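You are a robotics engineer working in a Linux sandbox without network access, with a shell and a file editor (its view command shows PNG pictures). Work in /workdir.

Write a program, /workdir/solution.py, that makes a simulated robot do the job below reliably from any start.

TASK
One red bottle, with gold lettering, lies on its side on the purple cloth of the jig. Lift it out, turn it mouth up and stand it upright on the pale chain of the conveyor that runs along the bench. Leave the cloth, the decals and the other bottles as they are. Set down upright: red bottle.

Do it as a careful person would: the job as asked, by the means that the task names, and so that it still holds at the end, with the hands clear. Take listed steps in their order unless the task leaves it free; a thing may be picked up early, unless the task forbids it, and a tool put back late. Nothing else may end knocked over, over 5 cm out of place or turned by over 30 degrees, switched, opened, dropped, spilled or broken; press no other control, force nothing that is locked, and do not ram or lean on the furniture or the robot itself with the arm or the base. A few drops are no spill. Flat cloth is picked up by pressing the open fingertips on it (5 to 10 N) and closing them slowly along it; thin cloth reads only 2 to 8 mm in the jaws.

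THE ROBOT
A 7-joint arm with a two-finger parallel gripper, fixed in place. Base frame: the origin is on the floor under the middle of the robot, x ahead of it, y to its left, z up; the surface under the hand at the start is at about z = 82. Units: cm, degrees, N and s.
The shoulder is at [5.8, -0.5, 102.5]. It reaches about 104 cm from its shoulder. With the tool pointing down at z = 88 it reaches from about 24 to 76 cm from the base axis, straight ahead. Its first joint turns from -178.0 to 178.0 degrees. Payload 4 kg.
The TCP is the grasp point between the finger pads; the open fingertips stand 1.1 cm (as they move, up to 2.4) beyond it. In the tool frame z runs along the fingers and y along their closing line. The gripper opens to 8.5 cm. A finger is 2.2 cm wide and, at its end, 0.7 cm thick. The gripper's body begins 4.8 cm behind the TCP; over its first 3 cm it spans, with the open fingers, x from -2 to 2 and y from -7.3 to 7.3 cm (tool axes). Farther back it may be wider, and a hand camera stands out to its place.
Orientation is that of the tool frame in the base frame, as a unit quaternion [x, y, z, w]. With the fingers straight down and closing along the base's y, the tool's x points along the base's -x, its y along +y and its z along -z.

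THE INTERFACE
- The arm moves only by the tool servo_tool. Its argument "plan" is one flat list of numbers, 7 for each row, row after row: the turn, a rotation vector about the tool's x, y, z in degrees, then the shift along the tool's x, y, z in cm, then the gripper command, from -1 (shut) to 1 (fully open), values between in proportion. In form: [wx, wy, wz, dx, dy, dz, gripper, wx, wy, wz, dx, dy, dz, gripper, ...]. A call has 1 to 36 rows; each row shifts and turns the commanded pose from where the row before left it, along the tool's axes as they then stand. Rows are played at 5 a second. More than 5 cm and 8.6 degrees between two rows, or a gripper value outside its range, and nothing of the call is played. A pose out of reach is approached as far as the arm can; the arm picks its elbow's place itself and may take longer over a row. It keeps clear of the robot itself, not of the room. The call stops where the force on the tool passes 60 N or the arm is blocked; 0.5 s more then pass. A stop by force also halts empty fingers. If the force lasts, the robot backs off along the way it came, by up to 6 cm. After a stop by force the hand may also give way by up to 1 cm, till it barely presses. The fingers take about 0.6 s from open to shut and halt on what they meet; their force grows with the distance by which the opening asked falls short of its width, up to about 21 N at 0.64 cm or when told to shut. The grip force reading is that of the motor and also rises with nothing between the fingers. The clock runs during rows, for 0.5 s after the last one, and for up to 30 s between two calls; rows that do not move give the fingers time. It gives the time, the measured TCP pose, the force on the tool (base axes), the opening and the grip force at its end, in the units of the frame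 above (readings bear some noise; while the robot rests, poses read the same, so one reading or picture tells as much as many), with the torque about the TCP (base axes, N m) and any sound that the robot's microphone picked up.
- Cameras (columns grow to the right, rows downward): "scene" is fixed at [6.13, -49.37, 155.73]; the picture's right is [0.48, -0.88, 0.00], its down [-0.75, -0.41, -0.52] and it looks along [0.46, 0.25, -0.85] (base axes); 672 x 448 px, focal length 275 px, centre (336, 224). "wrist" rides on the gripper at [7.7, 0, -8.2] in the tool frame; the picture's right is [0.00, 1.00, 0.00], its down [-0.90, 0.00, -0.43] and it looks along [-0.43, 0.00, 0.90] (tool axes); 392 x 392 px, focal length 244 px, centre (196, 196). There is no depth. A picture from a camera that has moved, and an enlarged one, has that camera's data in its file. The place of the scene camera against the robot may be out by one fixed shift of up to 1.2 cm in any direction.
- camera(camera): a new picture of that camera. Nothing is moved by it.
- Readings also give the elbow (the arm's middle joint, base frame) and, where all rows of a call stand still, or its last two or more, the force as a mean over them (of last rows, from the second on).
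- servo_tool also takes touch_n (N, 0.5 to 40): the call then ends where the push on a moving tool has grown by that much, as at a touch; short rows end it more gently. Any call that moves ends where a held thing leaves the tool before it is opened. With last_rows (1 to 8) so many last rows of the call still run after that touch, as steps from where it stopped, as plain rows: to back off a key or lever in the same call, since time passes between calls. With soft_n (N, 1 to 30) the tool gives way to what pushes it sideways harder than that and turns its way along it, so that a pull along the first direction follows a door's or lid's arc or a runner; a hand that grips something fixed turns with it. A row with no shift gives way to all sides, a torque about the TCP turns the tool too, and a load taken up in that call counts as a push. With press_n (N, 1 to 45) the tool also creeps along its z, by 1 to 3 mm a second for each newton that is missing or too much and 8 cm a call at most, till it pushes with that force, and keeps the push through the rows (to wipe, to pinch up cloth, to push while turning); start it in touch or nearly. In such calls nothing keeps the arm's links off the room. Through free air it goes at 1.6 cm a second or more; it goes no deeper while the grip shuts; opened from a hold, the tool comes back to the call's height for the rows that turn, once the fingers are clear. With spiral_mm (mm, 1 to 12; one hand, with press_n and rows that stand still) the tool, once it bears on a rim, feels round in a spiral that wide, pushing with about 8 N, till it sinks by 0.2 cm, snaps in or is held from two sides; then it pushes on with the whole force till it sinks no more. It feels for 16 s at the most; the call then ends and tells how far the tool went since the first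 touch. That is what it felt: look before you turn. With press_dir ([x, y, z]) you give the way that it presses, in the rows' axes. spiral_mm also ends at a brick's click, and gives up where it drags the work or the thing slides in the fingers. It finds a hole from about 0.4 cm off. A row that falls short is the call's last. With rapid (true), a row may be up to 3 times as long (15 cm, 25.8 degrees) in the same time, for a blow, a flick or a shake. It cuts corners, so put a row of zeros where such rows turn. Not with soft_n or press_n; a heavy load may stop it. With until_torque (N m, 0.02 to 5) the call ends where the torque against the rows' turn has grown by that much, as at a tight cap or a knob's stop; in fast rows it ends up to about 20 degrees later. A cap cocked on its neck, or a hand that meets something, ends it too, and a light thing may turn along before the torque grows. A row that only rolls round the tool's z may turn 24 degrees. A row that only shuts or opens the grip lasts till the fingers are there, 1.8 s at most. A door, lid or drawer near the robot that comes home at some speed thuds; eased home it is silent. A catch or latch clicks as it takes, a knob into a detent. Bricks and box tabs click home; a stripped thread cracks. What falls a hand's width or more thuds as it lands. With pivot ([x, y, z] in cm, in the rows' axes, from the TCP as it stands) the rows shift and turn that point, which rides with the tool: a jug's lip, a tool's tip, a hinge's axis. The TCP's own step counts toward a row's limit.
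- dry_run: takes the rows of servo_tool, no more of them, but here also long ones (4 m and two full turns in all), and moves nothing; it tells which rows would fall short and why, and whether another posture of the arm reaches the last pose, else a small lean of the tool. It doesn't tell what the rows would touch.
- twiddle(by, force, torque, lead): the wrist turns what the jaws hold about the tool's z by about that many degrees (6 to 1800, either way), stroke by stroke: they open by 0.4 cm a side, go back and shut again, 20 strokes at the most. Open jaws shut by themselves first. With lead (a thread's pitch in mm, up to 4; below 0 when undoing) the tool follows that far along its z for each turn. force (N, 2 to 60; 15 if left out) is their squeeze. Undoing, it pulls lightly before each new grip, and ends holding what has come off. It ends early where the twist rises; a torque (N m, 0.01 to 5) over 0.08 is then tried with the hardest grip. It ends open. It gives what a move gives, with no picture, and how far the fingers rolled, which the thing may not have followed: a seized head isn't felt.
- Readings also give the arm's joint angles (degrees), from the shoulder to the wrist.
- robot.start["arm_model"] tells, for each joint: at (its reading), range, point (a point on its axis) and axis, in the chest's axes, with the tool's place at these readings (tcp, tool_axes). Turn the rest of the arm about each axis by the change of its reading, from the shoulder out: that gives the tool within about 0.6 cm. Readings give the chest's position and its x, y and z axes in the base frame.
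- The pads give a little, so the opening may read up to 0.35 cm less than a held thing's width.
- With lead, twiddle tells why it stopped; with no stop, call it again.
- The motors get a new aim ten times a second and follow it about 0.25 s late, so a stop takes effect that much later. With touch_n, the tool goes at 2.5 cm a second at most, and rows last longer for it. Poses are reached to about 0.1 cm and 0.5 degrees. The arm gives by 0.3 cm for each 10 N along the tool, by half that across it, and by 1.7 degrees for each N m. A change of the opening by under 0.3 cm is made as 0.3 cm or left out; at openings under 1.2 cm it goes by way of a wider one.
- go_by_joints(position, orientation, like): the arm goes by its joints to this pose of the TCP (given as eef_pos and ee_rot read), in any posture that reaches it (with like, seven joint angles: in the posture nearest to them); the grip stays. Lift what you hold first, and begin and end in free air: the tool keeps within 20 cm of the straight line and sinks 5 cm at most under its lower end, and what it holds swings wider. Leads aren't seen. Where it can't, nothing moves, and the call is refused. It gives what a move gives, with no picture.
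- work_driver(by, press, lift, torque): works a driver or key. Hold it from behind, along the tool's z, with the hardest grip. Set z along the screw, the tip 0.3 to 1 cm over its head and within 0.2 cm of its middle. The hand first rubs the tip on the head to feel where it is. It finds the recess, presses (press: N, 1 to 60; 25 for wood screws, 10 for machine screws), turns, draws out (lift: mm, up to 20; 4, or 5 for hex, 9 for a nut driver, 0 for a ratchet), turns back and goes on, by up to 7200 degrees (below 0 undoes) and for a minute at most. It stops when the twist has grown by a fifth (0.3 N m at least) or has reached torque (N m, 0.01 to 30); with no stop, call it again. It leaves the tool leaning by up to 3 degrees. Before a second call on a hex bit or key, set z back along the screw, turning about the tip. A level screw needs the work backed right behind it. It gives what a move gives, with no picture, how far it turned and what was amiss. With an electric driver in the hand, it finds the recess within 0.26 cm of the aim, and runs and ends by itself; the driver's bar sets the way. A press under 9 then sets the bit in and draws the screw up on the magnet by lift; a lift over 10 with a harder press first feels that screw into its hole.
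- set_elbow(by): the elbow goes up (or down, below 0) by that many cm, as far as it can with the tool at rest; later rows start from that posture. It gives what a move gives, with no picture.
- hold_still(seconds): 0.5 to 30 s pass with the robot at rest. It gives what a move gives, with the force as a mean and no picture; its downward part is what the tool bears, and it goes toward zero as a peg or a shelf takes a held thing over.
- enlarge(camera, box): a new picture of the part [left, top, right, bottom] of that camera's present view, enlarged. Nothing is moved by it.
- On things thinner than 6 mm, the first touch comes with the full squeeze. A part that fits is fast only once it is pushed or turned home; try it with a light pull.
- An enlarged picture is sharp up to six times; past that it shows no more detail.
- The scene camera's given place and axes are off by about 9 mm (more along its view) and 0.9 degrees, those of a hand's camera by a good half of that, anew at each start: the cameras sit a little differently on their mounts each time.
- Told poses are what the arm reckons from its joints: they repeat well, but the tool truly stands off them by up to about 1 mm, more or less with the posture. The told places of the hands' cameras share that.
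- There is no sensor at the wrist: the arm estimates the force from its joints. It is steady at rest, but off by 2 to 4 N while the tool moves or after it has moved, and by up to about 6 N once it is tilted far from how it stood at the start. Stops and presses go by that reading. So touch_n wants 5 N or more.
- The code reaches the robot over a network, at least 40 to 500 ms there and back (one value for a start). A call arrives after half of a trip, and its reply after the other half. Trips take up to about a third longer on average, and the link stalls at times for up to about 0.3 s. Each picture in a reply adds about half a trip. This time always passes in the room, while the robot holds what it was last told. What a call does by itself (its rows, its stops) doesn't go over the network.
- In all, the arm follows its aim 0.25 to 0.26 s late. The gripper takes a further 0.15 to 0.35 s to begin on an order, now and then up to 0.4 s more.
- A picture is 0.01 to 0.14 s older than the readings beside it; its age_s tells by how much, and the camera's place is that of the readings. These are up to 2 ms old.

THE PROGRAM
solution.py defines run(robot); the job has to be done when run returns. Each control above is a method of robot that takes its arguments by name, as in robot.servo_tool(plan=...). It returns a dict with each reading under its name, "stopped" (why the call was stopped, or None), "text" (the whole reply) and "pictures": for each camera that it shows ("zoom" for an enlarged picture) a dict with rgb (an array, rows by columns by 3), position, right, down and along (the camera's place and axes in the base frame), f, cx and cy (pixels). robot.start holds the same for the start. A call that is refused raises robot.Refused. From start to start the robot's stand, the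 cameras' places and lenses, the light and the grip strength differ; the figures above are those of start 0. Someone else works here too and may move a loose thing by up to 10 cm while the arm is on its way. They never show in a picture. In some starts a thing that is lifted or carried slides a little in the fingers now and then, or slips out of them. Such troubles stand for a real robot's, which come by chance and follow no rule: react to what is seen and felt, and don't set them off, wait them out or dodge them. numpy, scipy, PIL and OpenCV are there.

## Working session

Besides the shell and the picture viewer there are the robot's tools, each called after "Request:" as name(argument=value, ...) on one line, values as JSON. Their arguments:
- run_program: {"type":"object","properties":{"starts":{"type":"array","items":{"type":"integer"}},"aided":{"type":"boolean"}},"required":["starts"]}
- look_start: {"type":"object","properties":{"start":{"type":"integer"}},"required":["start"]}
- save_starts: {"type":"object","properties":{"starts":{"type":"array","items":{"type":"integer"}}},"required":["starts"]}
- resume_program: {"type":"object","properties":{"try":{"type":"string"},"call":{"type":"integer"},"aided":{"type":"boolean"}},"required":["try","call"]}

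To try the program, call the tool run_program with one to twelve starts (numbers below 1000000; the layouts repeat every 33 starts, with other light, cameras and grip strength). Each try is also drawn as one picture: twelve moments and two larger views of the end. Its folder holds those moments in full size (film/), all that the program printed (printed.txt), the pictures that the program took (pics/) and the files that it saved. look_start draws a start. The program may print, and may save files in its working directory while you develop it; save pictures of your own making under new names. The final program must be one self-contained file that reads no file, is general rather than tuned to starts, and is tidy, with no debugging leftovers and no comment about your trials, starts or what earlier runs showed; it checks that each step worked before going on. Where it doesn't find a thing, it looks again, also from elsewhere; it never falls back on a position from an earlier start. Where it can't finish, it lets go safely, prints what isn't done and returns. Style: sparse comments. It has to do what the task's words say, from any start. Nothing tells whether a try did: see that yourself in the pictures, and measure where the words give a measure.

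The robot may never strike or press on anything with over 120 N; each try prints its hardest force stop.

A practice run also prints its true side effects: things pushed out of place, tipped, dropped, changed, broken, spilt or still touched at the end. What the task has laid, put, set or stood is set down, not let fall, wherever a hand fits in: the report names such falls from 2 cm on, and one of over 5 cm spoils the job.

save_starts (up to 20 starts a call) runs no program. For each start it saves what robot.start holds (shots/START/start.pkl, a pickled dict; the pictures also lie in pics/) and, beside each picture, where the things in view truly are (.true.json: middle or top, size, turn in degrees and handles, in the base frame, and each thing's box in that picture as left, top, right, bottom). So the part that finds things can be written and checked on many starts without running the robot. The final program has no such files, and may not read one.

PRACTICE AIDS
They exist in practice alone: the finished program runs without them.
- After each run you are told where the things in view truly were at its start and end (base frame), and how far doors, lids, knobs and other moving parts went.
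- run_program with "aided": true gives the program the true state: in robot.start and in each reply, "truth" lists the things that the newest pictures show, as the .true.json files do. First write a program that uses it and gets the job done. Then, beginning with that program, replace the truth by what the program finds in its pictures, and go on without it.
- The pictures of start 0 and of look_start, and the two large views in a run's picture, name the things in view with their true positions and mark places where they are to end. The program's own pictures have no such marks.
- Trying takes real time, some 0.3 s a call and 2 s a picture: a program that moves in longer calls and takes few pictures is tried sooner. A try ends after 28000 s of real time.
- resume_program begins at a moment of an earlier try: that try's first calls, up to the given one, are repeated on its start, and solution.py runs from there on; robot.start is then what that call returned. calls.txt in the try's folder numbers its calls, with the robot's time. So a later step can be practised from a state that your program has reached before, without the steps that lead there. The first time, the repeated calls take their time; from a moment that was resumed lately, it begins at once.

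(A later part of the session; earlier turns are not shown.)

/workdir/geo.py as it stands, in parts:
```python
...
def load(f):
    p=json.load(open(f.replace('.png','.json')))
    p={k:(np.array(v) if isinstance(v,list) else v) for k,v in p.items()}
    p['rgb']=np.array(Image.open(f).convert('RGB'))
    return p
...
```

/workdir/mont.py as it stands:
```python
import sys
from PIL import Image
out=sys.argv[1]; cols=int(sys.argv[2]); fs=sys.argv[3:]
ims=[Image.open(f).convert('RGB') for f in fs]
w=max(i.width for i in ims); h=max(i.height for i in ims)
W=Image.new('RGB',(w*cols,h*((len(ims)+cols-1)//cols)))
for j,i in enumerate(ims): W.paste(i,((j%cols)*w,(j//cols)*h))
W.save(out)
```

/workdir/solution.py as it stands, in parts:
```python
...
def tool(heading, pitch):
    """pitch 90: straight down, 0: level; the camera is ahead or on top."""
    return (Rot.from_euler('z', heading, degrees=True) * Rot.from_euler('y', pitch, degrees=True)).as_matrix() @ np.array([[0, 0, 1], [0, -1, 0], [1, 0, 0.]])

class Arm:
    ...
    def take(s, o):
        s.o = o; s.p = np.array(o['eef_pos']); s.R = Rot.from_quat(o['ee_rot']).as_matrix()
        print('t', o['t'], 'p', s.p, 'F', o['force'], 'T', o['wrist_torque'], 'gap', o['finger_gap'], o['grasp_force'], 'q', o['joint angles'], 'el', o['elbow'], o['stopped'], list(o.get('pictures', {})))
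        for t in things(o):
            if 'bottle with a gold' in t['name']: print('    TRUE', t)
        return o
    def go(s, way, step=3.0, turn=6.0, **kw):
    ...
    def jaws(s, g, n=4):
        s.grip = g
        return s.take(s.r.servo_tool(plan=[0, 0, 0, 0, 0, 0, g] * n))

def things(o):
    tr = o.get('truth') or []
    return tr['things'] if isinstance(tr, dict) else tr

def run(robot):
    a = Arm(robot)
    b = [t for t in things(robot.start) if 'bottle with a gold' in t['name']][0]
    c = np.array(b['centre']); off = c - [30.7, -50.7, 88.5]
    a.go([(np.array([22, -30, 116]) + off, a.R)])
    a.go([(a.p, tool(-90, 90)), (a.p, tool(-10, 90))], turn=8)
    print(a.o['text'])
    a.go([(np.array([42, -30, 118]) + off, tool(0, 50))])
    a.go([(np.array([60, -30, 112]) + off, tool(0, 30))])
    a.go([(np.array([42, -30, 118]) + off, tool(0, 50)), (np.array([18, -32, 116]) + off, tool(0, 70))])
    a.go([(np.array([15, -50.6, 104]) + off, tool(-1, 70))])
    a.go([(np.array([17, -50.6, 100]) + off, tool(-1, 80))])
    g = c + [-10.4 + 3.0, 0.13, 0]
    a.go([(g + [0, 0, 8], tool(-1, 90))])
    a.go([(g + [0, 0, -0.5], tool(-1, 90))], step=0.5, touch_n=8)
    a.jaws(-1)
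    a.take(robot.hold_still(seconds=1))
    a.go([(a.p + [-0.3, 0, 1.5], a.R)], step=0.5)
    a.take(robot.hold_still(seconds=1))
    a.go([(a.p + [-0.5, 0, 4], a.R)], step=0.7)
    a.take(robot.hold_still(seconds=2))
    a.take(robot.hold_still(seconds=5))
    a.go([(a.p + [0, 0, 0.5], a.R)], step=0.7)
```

```bash
cd /workdir; cat runs/004_start9/printed.txt | cut -c1-220 | head -50; ls runs/004_start9/pics runs/004_start9/film; cat runs/004_start9/calls.txt | cut -c1-150
```

```text
t 0.0 p [ 18.04 -32.99 116.74] F [0.0, 0.0, 0.0] T [0.0, 0.0, 0.0] gap 8.53 0.2 q [-52.2, 5.0, 20.4, 79.3, -1.7, 96.1, -107.7] el [7.91, -3.4, 144.41] None ['scene', 'wrist']
    TRUE {'name': 'red bottle with a gold name', 'centre': [30.7, -50.7, 88.5], 'size': [9.7, 9.7, 20.8], 'yaw': -91.0, 'tilt': 90, 'foot_top_z': [83.6, 93.4]}
t 1.1 p [ 22.   -29.91 115.99] F [-0.7, 0.0, -1.7] T [-0.04, 0.0, -0.12] gap 8.53 0.1 q [-46.6, 3.1, 16.6, 82.5, -0.8, 94.5, -116.8] el [7.31, -2.21, 144.49] None []
    TRUE {'name': 'red bottle with a gold name', 'centre': [30.7, -50.7, 88.5], 'size': [9.7, 9.7, 20.8], 'yaw': -91.0, 'tilt': 90, 'foot_top_z': [83.6, 93.4]}
   err [ 0.    0.09 -0.01] [-0.11 -0.11  0.  ]
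t 6.4 p [ 22.   -29.99 116.01] F [-0.3, -0.8, -1.9] T [0.2, -0.02, -0.12] gap 8.53 0.1 q [-50.8, 3.3, 12.2, 82.3, -0.7, 94.4, 53.0] el [7.2, -2.3, 144.51] None []
    TRUE {'name': 'red bottle with a gold name', 'centre': [30.7, -50.7, 88.5], 'size': [9.7, 9.7, 20.8], 'yaw': -91.0, 'tilt': 90, 'foot_top_z': [83.6, 93.4]}
   err [ 0.   -0.08  0.02] [ 0.11 -0.01  0.02]
t: 6.4
eef_pos: [22.0, -29.99, 116.01]
ee_rot: [0.996, -0.087, 0.0, 0.001]
force: [-0.3, -0.8, -1.9]
wrist_torque: [0.2, -0.02, -0.12]
finger_gap: 8.53
grasp_force: 0.1
joint angles: [-50.8, 3.3, 12.2, 82.3, -0.7, 94.4, 53.0]
elbow: [7.2, -2.3, 144.51]
joints allow a turn about the tool's z of: [230.0, -120.0]
chest position: [-0.0, 0.02, 102.48]
chest axes: [[1.0, 0.0, 0.0], [0.0, 1.0, 0.0], [0.0, 0.0, 1.0]]
t 9.5 p [ 41.92 -30.02 118.  ] F [-0.5, 0.8, 0.9] T [0.07, 0.23, 0.03] gap 8.53 0.0 q [-51.3, 3.5, 11.8, 91.7, -38.8, 69.2, 71.8] el [7.29, -2.39, 144.49] None []
    TRUE {'name': 'red bottle with a gold name', 'centre': [30.7, -50.7, 88.5], 'size': [9.7, 9.7, 20.8], 'yaw': -91.0, 'tilt': 90, 'foot_top_z': [83.6, 93.4]}
   err [-0.08 -0.02  0.  ] [-0.14 -0.13 -0.29]
t 11.9 p [ 60.02 -30.   111.91] F [-0.2, 0.8, 1.2] T [0.06, 0.37, -0.25] gap 8.53 0.1 q [-49.8, 18.0, -2.4, 100.6, -75.1, 40.8, 100.1] el [13.99, -10.31, 142.5] None []
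    TRUE {'name': 'red bottle with a gold name', 'centre': [30.7, -50.7, 88.5], 'size': [9.7, 9.7, 20.8], 'yaw': -91.0, 'tilt': 90, 'foot_top_z': [83.6, 93.4]}
   err [ 0.02  0.   -0.09] [-0.16  0.1   0.04]
t 16.8 p [ 18.08 -31.93 116.03] F [0.3, -0.4, -0.2] T [0.04, 0.06, -0.02] gap 8.53 0.0 q [-65.0, 0.1, 22.9, 88.9, -20.1, 90.2, 87.5] el [5.6, -0.6, 144.61] None []
    TRUE {'name': 'red bottle with a gold name', 'centre': [30.7, -50.7, 88.5], 'size': [9.7, 9.7, 20.8], 'yaw': -91.0, 'tilt': 90, 'foot_top_z': [83.6, 93.4]}
   err [0.08 0.07 0.03] [-0.09 -0.04 -0.13]
t 19.3 p [ 14.95 -50.71 104.04] F [-0.8, 2.8, 1.2] T [-0.34, 0.1, -0.17] gap 8.53 0.1 q [-78.3, 28.8, 23.3, 74.4, -31.1, 83.2, 103.3] el [9.6, -20.2, 139.19] None []
    TRUE {'name': 'red bottle with a gold name', 'centre': [30.7, -50.7, 88.5], 'size': [9.7, 9.7, 20.8], 'yaw': -91.0, 'tilt': 90, 'foot_top_z': [83.6, 93.4]}
   err [-0.05 -0.11  0.04] [-0.18 -0.03  0.04]
t 20.6 p [ 17.04 -50.61 100.07] F [-0.4, -0.3, 0.7] T [-0.04, 0.12, -0.11] gap 8.53 0.1 q [-68.5, 29.9, 25.1, 77.9, -22.9, 75.2, 95.8] el [13.18, -19.9, 138.79] None []
    TRUE {'name': 'red bottle with a gold name', 'centre': [30.7, -50.7, 88.5], 'size': [9.7, 9.7, 20.8], 'yaw': -91.0, 'tilt': 90, 'foot_top_z': [83.6, 93.4]}
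   err [ 0.04 -0.01  0.07] [0.58 0.12 0.25]
t 22.1 p [ 23.33 -50.54  96.37] F [-0.3, 0.4, 0.8] T [-0.13, -0.02, -0.13] gap 8.53 0.0 q [-56.2, 35.5, 26.8, 74.9, -15.8, 73.3, 82.1] el [19.21, -20.8, 136.6] None []
    TRUE {'name': 'red bottle with a gold name', 'centre': [30.7, -50.7, 88.5], 'size': [9.7, 9.7, 20.8], 'yaw': -91.0, 'tilt': 90, 'foot_top_z': [83.6, 93.4]}
   err [ 0.03  0.03 -0.13] [-0.11  0.12 -0.15]
t 26.6 p [ 23.41 -50.54  88.1 ] F [-0.2, -1.4, 0.6] T [0.0, -0.03, -0.05] gap 8.53 0.1 q [-57.1, 40.2, 24.5, 82.6, -17.9, 61.1, 84.1] el [20.4, -23.32, 134.41] None []
    TRUE {'name': 'red bottle with a gold name', 'centre': [30.7, -50.7, 88.5], 'size': [9.7, 9.7, 20.8], 'yaw': -91.0, 'tilt': 90, 'foot_top_z': [83.6, 93.4]}
   err [0.11 0.03 0.1 ] [-0.12 -0.11 -0.15]
t 28.6 p [ 23.37 -50.55  88.18] F [-0.7, -3.1, 1.1] T [0.03, -0.04, -0.09] gap 7.72 34.9 q [-57.3, 39.9, 24.4, 82.9, -18.1, 60.7, 84.3] el [20.2, -23.19, 134.6] None []
    TRUE {'name': 'red bottle with a gold name', 'centre': [30.8, -50.7, 88.5], 'size': [9.7, 9.7, 20.8], 'yaw': -91.0, 'tilt': 90, 'foot_top_z': [83.6, 93.4]}
t 30.5 p [ 23.37 -50.55  88.18] F [-0.6, -3.0, 1.1] T [0.04, -0.03, -0.07] gap 7.72 34.6 q [-57.3, 39.9, 24.4, 82.9, -18.1, 60.7, 84.3] el [20.2, -23.19, 134.6] None []
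    TRUE {'name': 'red bottle with a gold name', 'centre': [30.8, -50.7, 88.5], 'size': [9.7, 9.7, 20.8], 'yaw': -91.0, 'tilt': 90, 'foot_top_z': [83.6, 93.4]}
t 32.2 p [ 23.09 -50.52  89.75] F [0.4, -2.4, -3.3] T [0.06, 0.03, -0.2] gap 7.72 34.6 q [-57.3, 38.7, 24.7, 82.0, -17.5, 62.8, 84.0] el [19.78, -22.71, 135.1] None []
    TRUE {'name': 'red bottle with a gold name', 'centre': [30.4, -50.7, 89.1], 'size': [9.7, 9.7, 20.8], 'yaw': -91.0, 'tilt': 99, 'foot_top_z': [82.7, 95.4]}
   err [0.02 0.03 0.07] [0. 0. 0.]
t 34.1 p [ 23.09 -50.51  89.72] F [-0.6, -2.7, -2.1] T [0.05, -0.02, -0.23] gap 7.72 35.0 q [-57.4, 38.7, 24.6, 82.0, -17.6, 62.7, 84.0] el [19.78, -22.71, 135.1] None []
    TRUE {'name': 'red bottle with a gold name', 'centre': [30.4, -50.7, 89.1], 'size': [9.7, 9.7, 20.8], 'yaw': -91.0, 'tilt': 98, 'foot_top_z': [82.7, 95.4]}
runs/004_start9/film:
00_0s.png
01_6s.png
02_6s.png
03_12s.png
04_19s.png
05_27s.png
06_27s.png
07_32s.png
08_39s.png
09_45s.png
10_45s.png
11_46s.png

runs/004_start9/pics:
000_scene.json
000_scene.png
000_wrist.json
000_wrist.png
1 1.1 s servo_tool
2 6.4 s servo_tool
3 9.5 s servo_tool
4 11.9 s servo_tool
5 16.8 s servo_tool
6 19.3 s servo_tool
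7 20.6 s servo_tool
8 22.1 s servo_tool
9 26.6 s servo_tool
10 28.6 s servo_tool
11 30.5 s hold_still
12 32.2 s servo_tool
13 34.1 s hold_still
14 36.2 s servo_tool
15 39.1 s hold_still
16 45.0 s hold_still
17 46.2 s servo_tool
```

View /workdir/runs/004_start9/film.png

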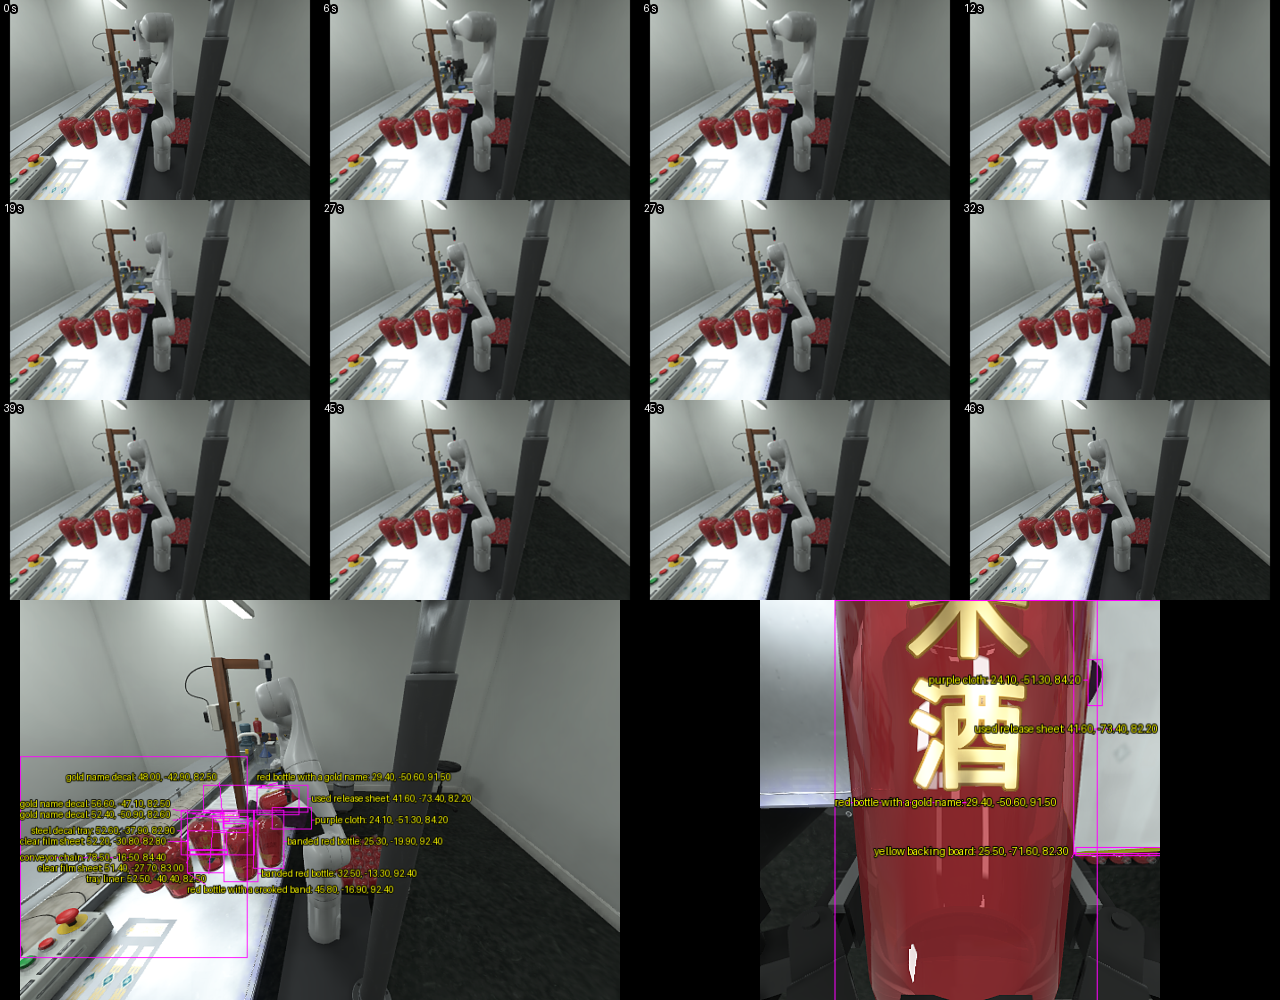

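```bash
cd /workdir; python3 - <<'EOF'
s=open('solution.py').read()
s=s[:s.index('def run(robot)')]
s=s.replace("print('    TRUE', t)","""
                d = s.R.T @ (np.array(t['centre']) - s.p)
                print('    TRUE', t['centre'], t['yaw'], t['tilt'], 'in tool', d)""")
s=s.replace(", list(o.get('pictures', {})))",")")
open('lib.txt','w').write(s)
s+='''
def run(robot):
    a = Arm(robot)
    b = [t for t in things(robot.start) if 'bottle with a gold' in t['name']][0]
    c = np.array(b['centre']); off = c - [30.7, -50.7, 88.5]
    a.go([(np.array([22, -30, 116]) + off, a.R)])
    a.go([(a.p, tool(-90, 90)), (a.p, tool(-10, 90))], turn=8)
    a.go([(np.array([42, -30, 118]) + off, tool(0, 50))]); robot.camera(camera='wrist')
    a.go([(np.array([60, -30, 112]) + off, tool(0, 50))]); robot.camera(camera='wrist')
    a.go([(np.array([42, -30, 118]) + off, tool(0, 50)), (np.array([18, -32, 116]) + off, tool(0, 70))]); robot.camera(camera='wrist')
    a.go([(np.array([15, -50.6, 104]) + off, tool(-1, 70))]); robot.camera(camera='wrist')
    a.go([(np.array([17, -50.6, 100]) + off, tool(-1, 80))]); robot.camera(camera='wrist')
    g = c + [-10.4 + 3.0, 0.13, 0]
    a.go([(g + [0, 0, 8], tool(-1, 90))]); robot.camera(camera='wrist')
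    a.go([(g + [0, 0, 0], tool(-1, 90))], step=0.5, touch_n=8); robot.camera(camera='wrist')
    a.go([(g + [1.2, -0.02, 0], tool(-1, 90))], step=0.3, touch_n=8)
    a.go([(g + [1.2, -0.02, -2], tool(-1, 90))], step=0.15, touch_n=6); robot.camera(camera='wrist')
    a.jaws(-1); robot.camera(camera='wrist')
    a.go([(a.p + [-0.3, 0, 1.5], a.R)], step=0.5)
    a.go([(a.p + [-0.5, 0, 4], a.R)], step=0.7); robot.camera(camera='wrist')
    a.take(robot.hold_still(seconds=3))
    a.go([(np.array([18, -50.6, 98]) + off, tool(0, 60))], turn=4); robot.camera(camera='wrist')
    a.go([(np.array([18, -50.6, 104]) + off, tool(0, 30))], turn=4)
    a.go([(np.array([22, -48, 110]) + off, tool(0, 10))], turn=4); robot.camera(camera='wrist')
    a.go([(np.array([26, -33, 111]) + off, tool(0, 5))], turn=4); robot.camera(camera='scene')
    a.go([(np.array([52, -33, 111]) + off, tool(0, 5))], turn=4); robot.camera(camera='scene')
    a.go([(np.array([77, -33, 105]) + off, tool(0, 5))], turn=4); robot.camera(camera='scene')
    a.go([(np.array([77.5, -33, 93]) + off, tool(0, 5))], step=1.5, touch_n=10); robot.camera(camera='scene'); robot.camera(camera='wrist')
    for i in range(5):
        a.go([(a.p + [0, 0, -1], tool(0, 5))], step=0.25, touch_n=8)
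        if a.o['force'][2] > 5: break
    robot.camera(camera='scene'); robot.camera(camera='wrist')
'''
open('solution.py','w').write(s)
EOF
```

```text
(no output)
```

Request:
run_program(starts=[9], aided=true)

```text
start 9: the program ran to its end; ended at 81 s after 46 calls; force stops 0; side effects: work bottle is still touched; picture: runs/005_start9/film.png
truly, at the start (base frame, cm): red bottle with a gold name middle [30.7, -50.7, 88.5], turned -91.0 degrees; conveyor chain middle [78.5, -16.5, 84.4], turned -90.0 degrees; banded red bottle middle [25.3, -19.9, 92.4], turned 88.0 degrees; banded red bottle middle [32.5, -13.3, 92.4], turned 82.0 degrees; purple cloth middle [24.2, -51.3, 84.3], its own corners [[16.8, -43.6, 81.4], [15.2, -57.9, 82.2], [31.3, -59.9, 82.7], [33.3, -44.2, 83.4]], 85% lying open; laser plug middle [50.6, -47.1, 128.5], turned 90.0 degrees; red bottle with a crooked band middle [45.8, -16.9, 92.4], turned -150.0 degrees; square gold decal middle [43.6, -29.3, 82.7], its own corners [[42.7, -27.2, 82.9], [41.4, -30.1, 82.6], [44.4, -31.4, 82.5], [45.7, -28.5, 82.8]], 100% lying open; square gold decal middle [44.1, -27.4, 82.9], its own corners [[43.1, -25.4, 83.3], [42.1, -28.4, 82.7], [45.2, -29.3, 82.6], [46.1, -26.3, 83.1]], 100% lying open; laser cord middle [52.4, -44.9, 139.8]
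truly, at the end (base frame, cm): red bottle with a gold name middle [76.9, -33.2, 95.8], turned -90.0 degrees; conveyor chain middle [78.5, -16.5, 84.4], turned -90.0 degrees; steel decal tray middle [52.6, -37.9, 82.9], turned -90.0 degrees; clear film sheet middle [52.2, -30.8, 82.8], its own corners [[43.6, -23.9, 83.6], [42.1, -38.2, 82.5], [61.2, -37.8, 82.5], [61.8, -23.3, 83.7]], 100% lying open; tray liner middle [52.5, -40.4, 82.5], its own corners [[43.9, -31.0, 82.5], [43.8, -49.2, 82.5], [61.0, -50.3, 82.4], [61.4, -31.1, 82.4]], 100% lying open; clear film sheet middle [51.4, -27.7, 83.0], its own corners [[42.2, -21.0, 84.2], [42.2, -34.7, 82.5], [60.1, -33.6, 82.5], [61.2, -21.4, 84.1]], 100% lying open; banded red bottle middle [60.5, -7.0, 92.4], turned -110.0 degrees; red bottle with a crooked band middle [45.8, -16.9, 92.4], turned -150.0 degrees; banded red bottle middle [50.0, -5.5, 92.4], turned -80.0 degrees
RUE [26.5, -32.8, 117.1] -89.0 13 in tool [ 6.21 -0.09 -0.13]
   err [ 0.06  0.07 -0.1 ] [-0.23  0.27  0.42]
t 59.4 p [ 52.01 -33.08 110.87] F [0.3, 0.8, -2.3] T [0.13, 0.76, -0.39] gap 7.88 34.8 q [-76.3, 28.1, -14.5, 119.6, -107.4, 65.9, 150.7] el [10.09, -19.19, 139.69] None
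    TRUE [52.5, -33.1, 117.1] -90.0 12 in tool [ 6.25 -0.02 -0.07]
   err [ 0.01 -0.08 -0.13] [ 0.31  0.11 -0.34]
t 62.7 p [ 76.98 -33.04 105.  ] F [-1.3, 0.6, -3.5] T [0.03, 0.71, -0.37] gap 7.88 34.3 q [-49.7, 48.7, -17.2, 90.2, -126.5, 46.0, 156.6] el [25.89, -24.4, 130.42] None
    TRUE [77.4, -33.0, 111.3] -90.0 13 in tool [ 6.31 -0.05 -0.15]
   err [-0.02 -0.04  0.  ] [ 0.08  0.19 -0.08]
t 69.1 p [ 77.55 -33.11  93.11] F [-0.7, 0.6, -1.7] T [0.05, 0.78, -0.23] gap 7.88 34.5 q [-46.0, 61.8, -11.5, 89.0, -132.2, 56.9, 165.9] el [31.3, -27.01, 122.51] None
    TRUE [78.0, -33.1, 99.3] -90.0 12 in tool [ 6.21 -0.   -0.07]
   err [ 0.05 -0.11  0.11] [ 0.08 -0.22  0.08]
t 72.7 p [ 77.55 -33.16  92.19] F [-0.8, -1.6, -2.7] T [0.27, 0.51, 0.08] gap 7.88 34.1 q [-43.9, 62.5, -8.0, 88.7, -133.2, 59.2, 164.6] el [32.52, -26.29, 122.0] None
    TRUE [78.0, -33.1, 98.4] -90.0 12 in tool [ 6.23 -0.05 -0.07]
   err [ 0.   -0.05  0.08] [ 0.25 -0.22  0.07]
t 74.4 p [ 77.54 -33.16  91.21] F [-0.3, -1.1, -2.1] T [0.12, 0.76, 0.0] gap 7.88 35.1 q [-43.9, 63.6, -7.7, 88.1, -132.6, 59.7, 164.5] el [32.81, -26.5, 121.21] None
    TRUE [78.0, -33.1, 97.4] -89.0 12 in tool [ 6.21 -0.05 -0.08]
   err [-0.01  0.    0.02] [-0.24  0.03  0.09]
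t 76.1 p [ 77.56 -33.2   90.23] F [-0.5, 0.4, -1.6] T [0.19, 0.81, -0.18] gap 7.88 34.7 q [-43.8, 64.8, -7.5, 87.6, -132.8, 60.3, 165.0] el [33.09, -26.68, 120.51] None
    TRUE [78.0, -33.1, 96.5] -89.0 12 in tool [ 6.28 -0.09 -0.11]
   err [ 0.02 -0.04  0.02] [-0.24  0.03  0.09]
t 78.1 p [ 77.6  -33.15  89.74] F [0.0, -0.4, -2.3] T [0.01, 0.75, -0.2] gap 7.88 34.3 q [-43.5, 65.4, -7.3, 87.6, -133.7, 60.9, 165.5] el [33.29, -26.69, 120.1] stopped in row 4: the force on the tool changed by as much as was asked; the commanded pose now lies on the row's line, as far along as the tool got
    TRUE [77.5, -33.1, 96.1] -90.0 6 in tool [ 6.33 -0.06 -0.63]
   err [0.04 0.05 0.51] [ 0.08 -0.22 -0.08]
t 79.8 p [ 77.55 -33.19  89.42] F [0.0, 0.5, 5.6] T [0.07, 0.73, -0.25] gap 7.88 34.6 q [-43.4, 65.8, -7.1, 87.5, -133.7, 61.2, 165.6] el [33.51, -26.79, 119.82] None
    TRUE [76.9, -33.2, 95.8] -90.0 0 in tool [ 6.3   0.01 -1.2 ]
   err [-0.05 -0.04  0.68] [ 0.16 -0.06 -0.01]
```

```bash
cd /workdir; cat runs/005_start9/printed.txt | cut -c1-250 | tail -n +22 | head -48; ls runs/005_start9/pics/*.png; python3 mont.py tmp/a.png 4 $(ls runs/005_start9/pics/*wrist.png | tail -n +2)
```

```text
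    TRUE [30.7, -50.7, 88.5] -91.0 90 in tool [11.44 -0.15 13.76]
   err [0.07 0.05 0.1 ] [ 0.05  0.13 -0.26]
t 23.6 p [ 23.25 -50.56  96.5 ] F [-3.5, 1.3, 0.2] T [-0.26, -0.44, 0.01] gap 8.53 0.1 q [-56.7, 35.2, 26.1, 75.0, -15.4, 73.2, 82.1] el [18.91, -20.79, 136.71] None
    TRUE [30.7, -50.7, 88.5] -91.0 90 in tool [7.44 0.01 8.01]
   err [-0.05  0.01  0.  ] [-0.   -0.11 -0.03]
t 28.5 p [ 23.34 -50.49  88.49] F [-1.0, 0.0, 0.5] T [0.05, -0.04, 0.07] gap 8.53 0.0 q [-57.6, 39.7, 23.9, 82.5, -17.5, 61.4, 84.0] el [20.01, -23.19, 134.71] None
    TRUE [30.7, -50.7, 88.5] -91.0 90 in tool [7.36 0.08 0.03]
   err [ 0.04  0.08 -0.01] [-0.12 -0.34 -0.03]
t 30.8 p [ 24.46 -50.65  88.5 ] F [-2.3, -1.2, -0.2] T [0.12, -0.27, -0.04] gap 8.53 0.2 q [-55.4, 40.7, 25.7, 81.2, -18.4, 62.4, 83.2] el [21.19, -23.11, 134.22] None
    TRUE [30.7, -50.7, 88.5] -91.0 90 in tool [ 6.24 -0.05 -0.02]
   err [-0.04 -0.06  0.  ] [0.   0.23 0.08]
t 33.5 p [ 24.45 -50.67  87.59] F [-0.8, -1.4, 2.4] T [0.22, -0.12, 0.07] gap 8.53 0.1 q [-55.6, 41.3, 25.3, 81.8, -18.6, 61.1, 83.5] el [21.31, -23.39, 133.91] stopped in row 9: the force on the tool changed by as much as was asked; the commanded po
    TRUE [30.7, -50.7, 88.5] -91.0 89 in tool [ 6.25 -0.08 -0.93]
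   err [-0.05 -0.08  1.09] [ 0.    0.23 -0.03]
t 36.6 p [ 24.44 -50.66  87.62] F [-0.8, -2.5, 3.8] T [0.27, 0.03, -0.08] gap 7.88 34.8 q [-55.7, 41.1, 25.3, 82.1, -18.6, 60.8, 83.6] el [21.19, -23.29, 133.99] None
    TRUE [30.7, -50.7, 88.5] -91.0 89 in tool [ 6.26 -0.07 -0.88]
t 39.0 p [ 24.12 -50.64  88.99] F [0.9, -1.7, -5.1] T [0.28, 0.46, -0.16] gap 7.88 34.8 q [-55.5, 40.2, 25.7, 81.1, -17.7, 62.8, 83.0] el [21.01, -22.9, 134.4] None
    TRUE [30.4, -50.7, 89.0] -91.0 98 in tool [ 6.28 -0.05 -0.07]
   err [-0.02  0.02 -0.13] [-0.11  0.57  0.  ]
t 41.0 p [ 23.62 -50.64  93.09] F [-0.1, 0.1, -7.2] T [0.05, 0.26, -0.21] gap 7.88 34.5 q [-56.1, 37.3, 26.1, 78.1, -16.5, 68.3, 82.6] el [19.79, -21.7, 135.8] None
    TRUE [29.9, -50.8, 93.2] -91.0 97 in tool [ 6.28  0.05 -0.12]
   err [0.  0.  0.1] [-0.   -0.46 -0.  ]
t 45.5 p [ 23.69 -50.63  93.06] F [0.0, 0.2, -7.2] T [0.1, 0.35, -0.24] gap 7.88 34.4 q [-56.1, 37.3, 26.1, 78.1, -16.5, 68.3, 82.6] el [19.89, -21.69, 135.82] None
    TRUE [30.0, -50.7, 93.1] -91.0 97 in tool [ 6.31 -0.04 -0.05]
t 48.1 p [ 17.97 -50.57  98.  ] F [-0.3, 0.1, -6.0] T [0.09, 0.24, -0.14] gap 7.88 34.7 q [-84.6, 32.1, 15.4, 83.8, -39.4, 74.2, 112.2] el [7.61, -22.49, 138.0] None
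    TRUE [23.4, -50.6, 101.2] -90.0 67 in tool [ 6.3   0.03 -0.08]
   err [-0.03  0.03  0.  ] [0.  0.2 0. ]
t 51.2 p [ 18.01 -50.62 104.  ] F [-0.5, 0.9, -4.9] T [0.14, 0.52, -0.29] gap 7.88 34.4 q [-102.5, 38.1, 6.7, 83.3, -59.3, 90.4, 126.4] el [-0.19, -25.29, 135.59] None
    TRUE [21.0, -50.6, 109.5] -89.0 37 in tool [ 6.26 -0.03 -0.13]
   err [ 0.01 -0.02  0.  ] [-0.2  -0.26 -0.11]
t 53.1 p [ 21.99 -48.05 110.08] F [-1.4, 0.8, -6.1] T [0.07, 0.19, -0.49] gap 7.88 34.5 q [-106.8, 38.2, 0.1, 91.7, -71.5, 96.3, 132.2] el [-2.11, -24.7, 135.5] None
    TRUE [23.0, -48.0, 116.3] -90.0 17 in tool [ 6.3  -0.07 -0.07]
   err [-0.01 -0.05  0.08] [-0.01 -0.18 -0.16]
t 56.0 p [ 26.06 -32.93 110.9 ] F [-0.1, 1.9, -3.2] T [0.01, 0.75, -0.61] gap 7.88 34.3 q [-108.9, 25.6, -0.8, 122.7, -71.4, 94.7, 150.2] el [-0.4, -16.99, 140.4] None
    TRUE [26.5, -32.8, 117.1] -89.0 13 in tool [ 6.21 -0.09 -0.13]
   err [ 0.06  0.07 -0.1 ] [-0.23  0.27  0.42]
t 59.4 p [ 52.01 -33.08 110.87] F [0.3, 0.8, -2.3] T [0.13, 0.76, -0.39] gap 7.88 34.8 q [-76.3, 28.1, -14.5, 119.6, -107.4, 65.9, 150.7] el [10.09, -19.19, 139.69] None
    TRUE [52.5, -33.1, 117.1] -90.0 12 in tool [ 6.25 -0.02 -0.07]
   err [ 0.01 -0.08 -0.13] [ 0.31  0.11 -0.34]
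t 62.7 p [ 76.98 -33.04 105.  ] F [-1.3, 0.6, -3.5] T [0.03, 0.71, -0.37] gap 7.88 34.3 q [-49.7, 48.7, -17.2, 90.2, -126.5, 46.0, 156.6] el [25.89, -24.4, 130.42] None
    TRUE [77.4, -33.0, 111.3] -90.0 13 in tool [ 6.31 -0.05 -0.15]
   err [-0.02 -0.04  0.  ] [ 0.08  0.19 -0.08]
t 69.1 p [ 77.55 -33.11  93.11] F [-0.7, 0.6, -1.7] T [0.05, 0.78, -0.23] gap 7.88 34.5 q [-46.0, 61.8, -11.5, 89.0, -132.2, 56.9, 165.9] el [31.3, -27.01, 122.51] None
    TRUE [78.0, -33.1, 99.3] -90.0 12 in tool [ 6.21 -0.   -0.07]
   err [ 0.05 -0.11  0.11] [ 0.08 -0.22  0.08]
t 72.7 p [ 77.55 -33.16  92.19] F [-0.8, -1.6, -2.7] T [0.27, 0.51, 0.08] gap 7.88 34.1 q [-43.9, 62.5, -8.0, 88.7, -133.2, 59.2, 164.6] el [32.52, -26.29, 122.0] None
    TRUE [78.0, -33.1, 98.4] -90.0 12 in tool [ 6.23 -0.05 -0.07]
   err [ 0.   -0.05  0.08] [ 0.25 -0.22  0.07]
runs/005_start9/pics/000_scene.png
runs/005_start9/pics/000_wrist.png
runs/005_start9/pics/005_wrist.png
runs/005_start9/pics/008_wrist.png
runs/005_start9/pics/010_wrist.png
runs/005_start9/pics/013_wrist.png
runs/005_start9/pics/015_wrist.png
runs/005_start9/pics/018_wrist.png
runs/005_start9/pics/021_wrist.png
runs/005_start9/pics/025_wrist.png
runs/005_start9/pics/027_wrist.png
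runs/005_start9/pics/031_wrist.png
runs/005_start9/pics/035_wrist.png
runs/005_start9/pics/039_wrist.png
runs/005_start9/pics/041_scene.png
runs/005_start9/pics/043_scene.png
runs/005_start9/pics/045_scene.png
runs/005_start9/pics/048_scene.png
runs/005_start9/pics/049_wrist.png
runs/005_start9/pics/056_scene.png
runs/005_start9/pics/057_wrist.png
```

View /workdir/runs/005_start9/film.png

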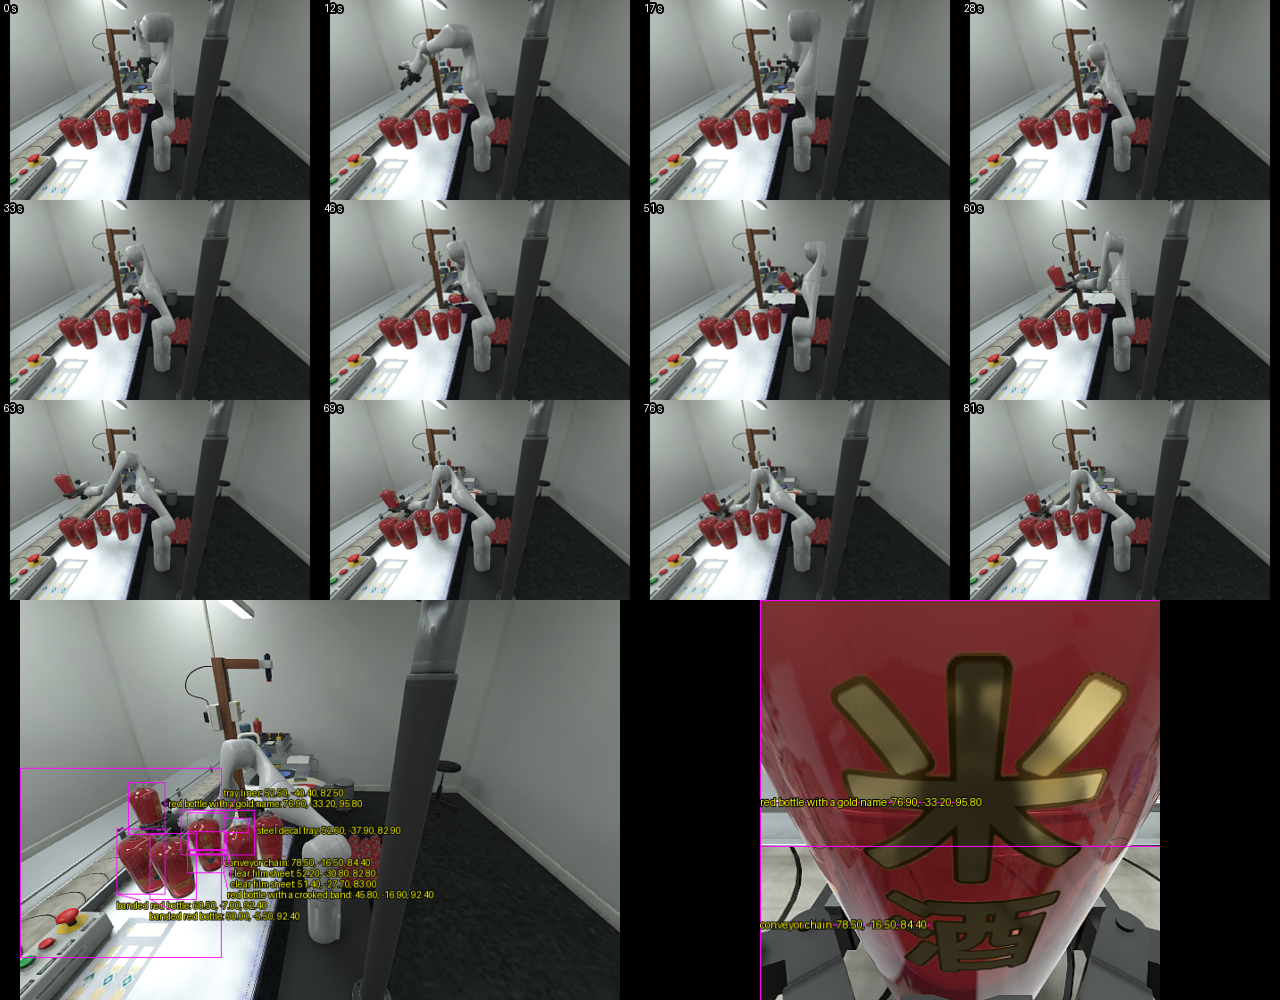

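View /workdir/tmp/a.png

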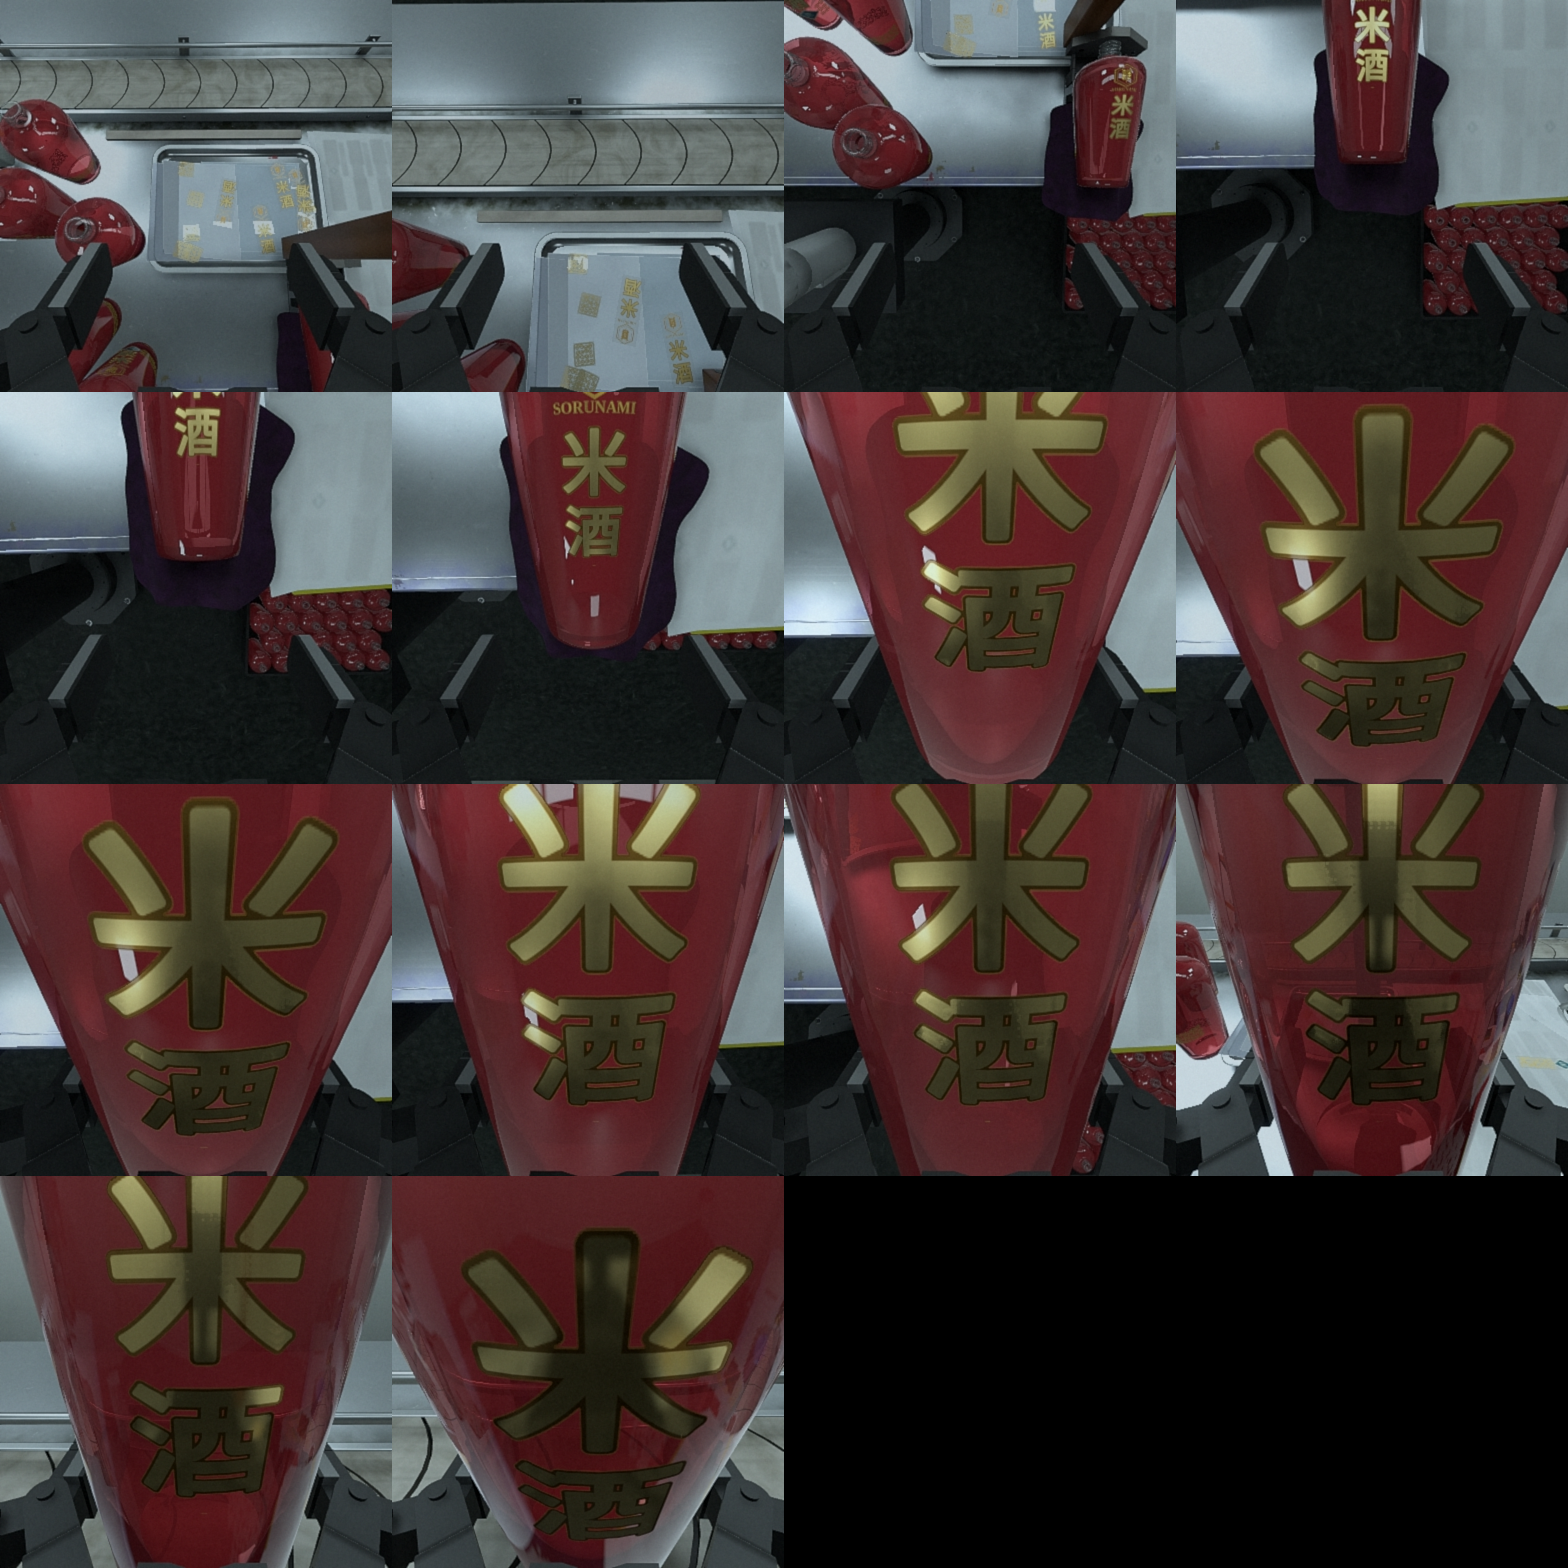

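```bash
cd /workdir; python3 -c "
import pickle,numpy as np
from scipy.spatial.transform import Rotation as Rot
np.set_printoptions(precision=3,suppress=True)
for i in range(8):
    s=pickle.load(open(f'shots/{i}/start.pkl','rb'))
    R=Rot.from_quat(s['ee_rot']).as_matrix(); w=s['pictures']['wrist']
    print(R.T@(w['position']-s['eef_pos']),R.T@w['right'],R.T@w['along'],w['f'],w['cx'],w['cy'])
"; python3 mont.py tmp/a.png 4 $(for i in $(seq 0 15); do echo shots/$i/pics/000_wrist.png; done)
python3 -c "
from PIL import Image
im=Image.open('/workdir/runs/005_start9/pics/008_wrist.png').crop((0,196,392,392)).resize((1568,784),Image.BICUBIC)
im=im.point(lambda v:int(255*(v/255)**.6)); im.save('/workdir/tmp/b.png')"
```

```text
[ 7.634 -0.08  -8.205] [-0.001  1.    -0.   ] [-0.429  0.     0.903] 244.3 196.0 196.0
[ 7.6  -0.08 -8.18] [-0.001  1.     0.   ] [-0.431 -0.001  0.902] 244.3 196.0 196.0
[ 7.62 -0.06 -8.17] [-0.003  1.     0.   ] [-0.43  -0.001  0.903] 244.3 196.0 196.0
[ 7.59 -0.06 -8.2 ] [-0.     1.    -0.001] [-0.431  0.001  0.902] 244.3 196.0 196.0
[ 7.6   -0.075 -8.17 ] [ 0.001  1.    -0.001] [-0.431  0.001  0.902] 244.3 196.0 196.0
[ 7.603 -0.065 -8.205] [-0.001  1.    -0.   ] [-0.43  -0.     0.903] 244.3 196.0 196.0
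[ 7.583 -0.105 -8.195] [ 0.001  1.    -0.   ] [-0.43   0.     0.903] 244.3 196.0 196.0
[ 7.6  -0.08 -8.18] [-0.     1.     0.002] [-0.429 -0.002  0.903] 244.3 196.0 196.0
```

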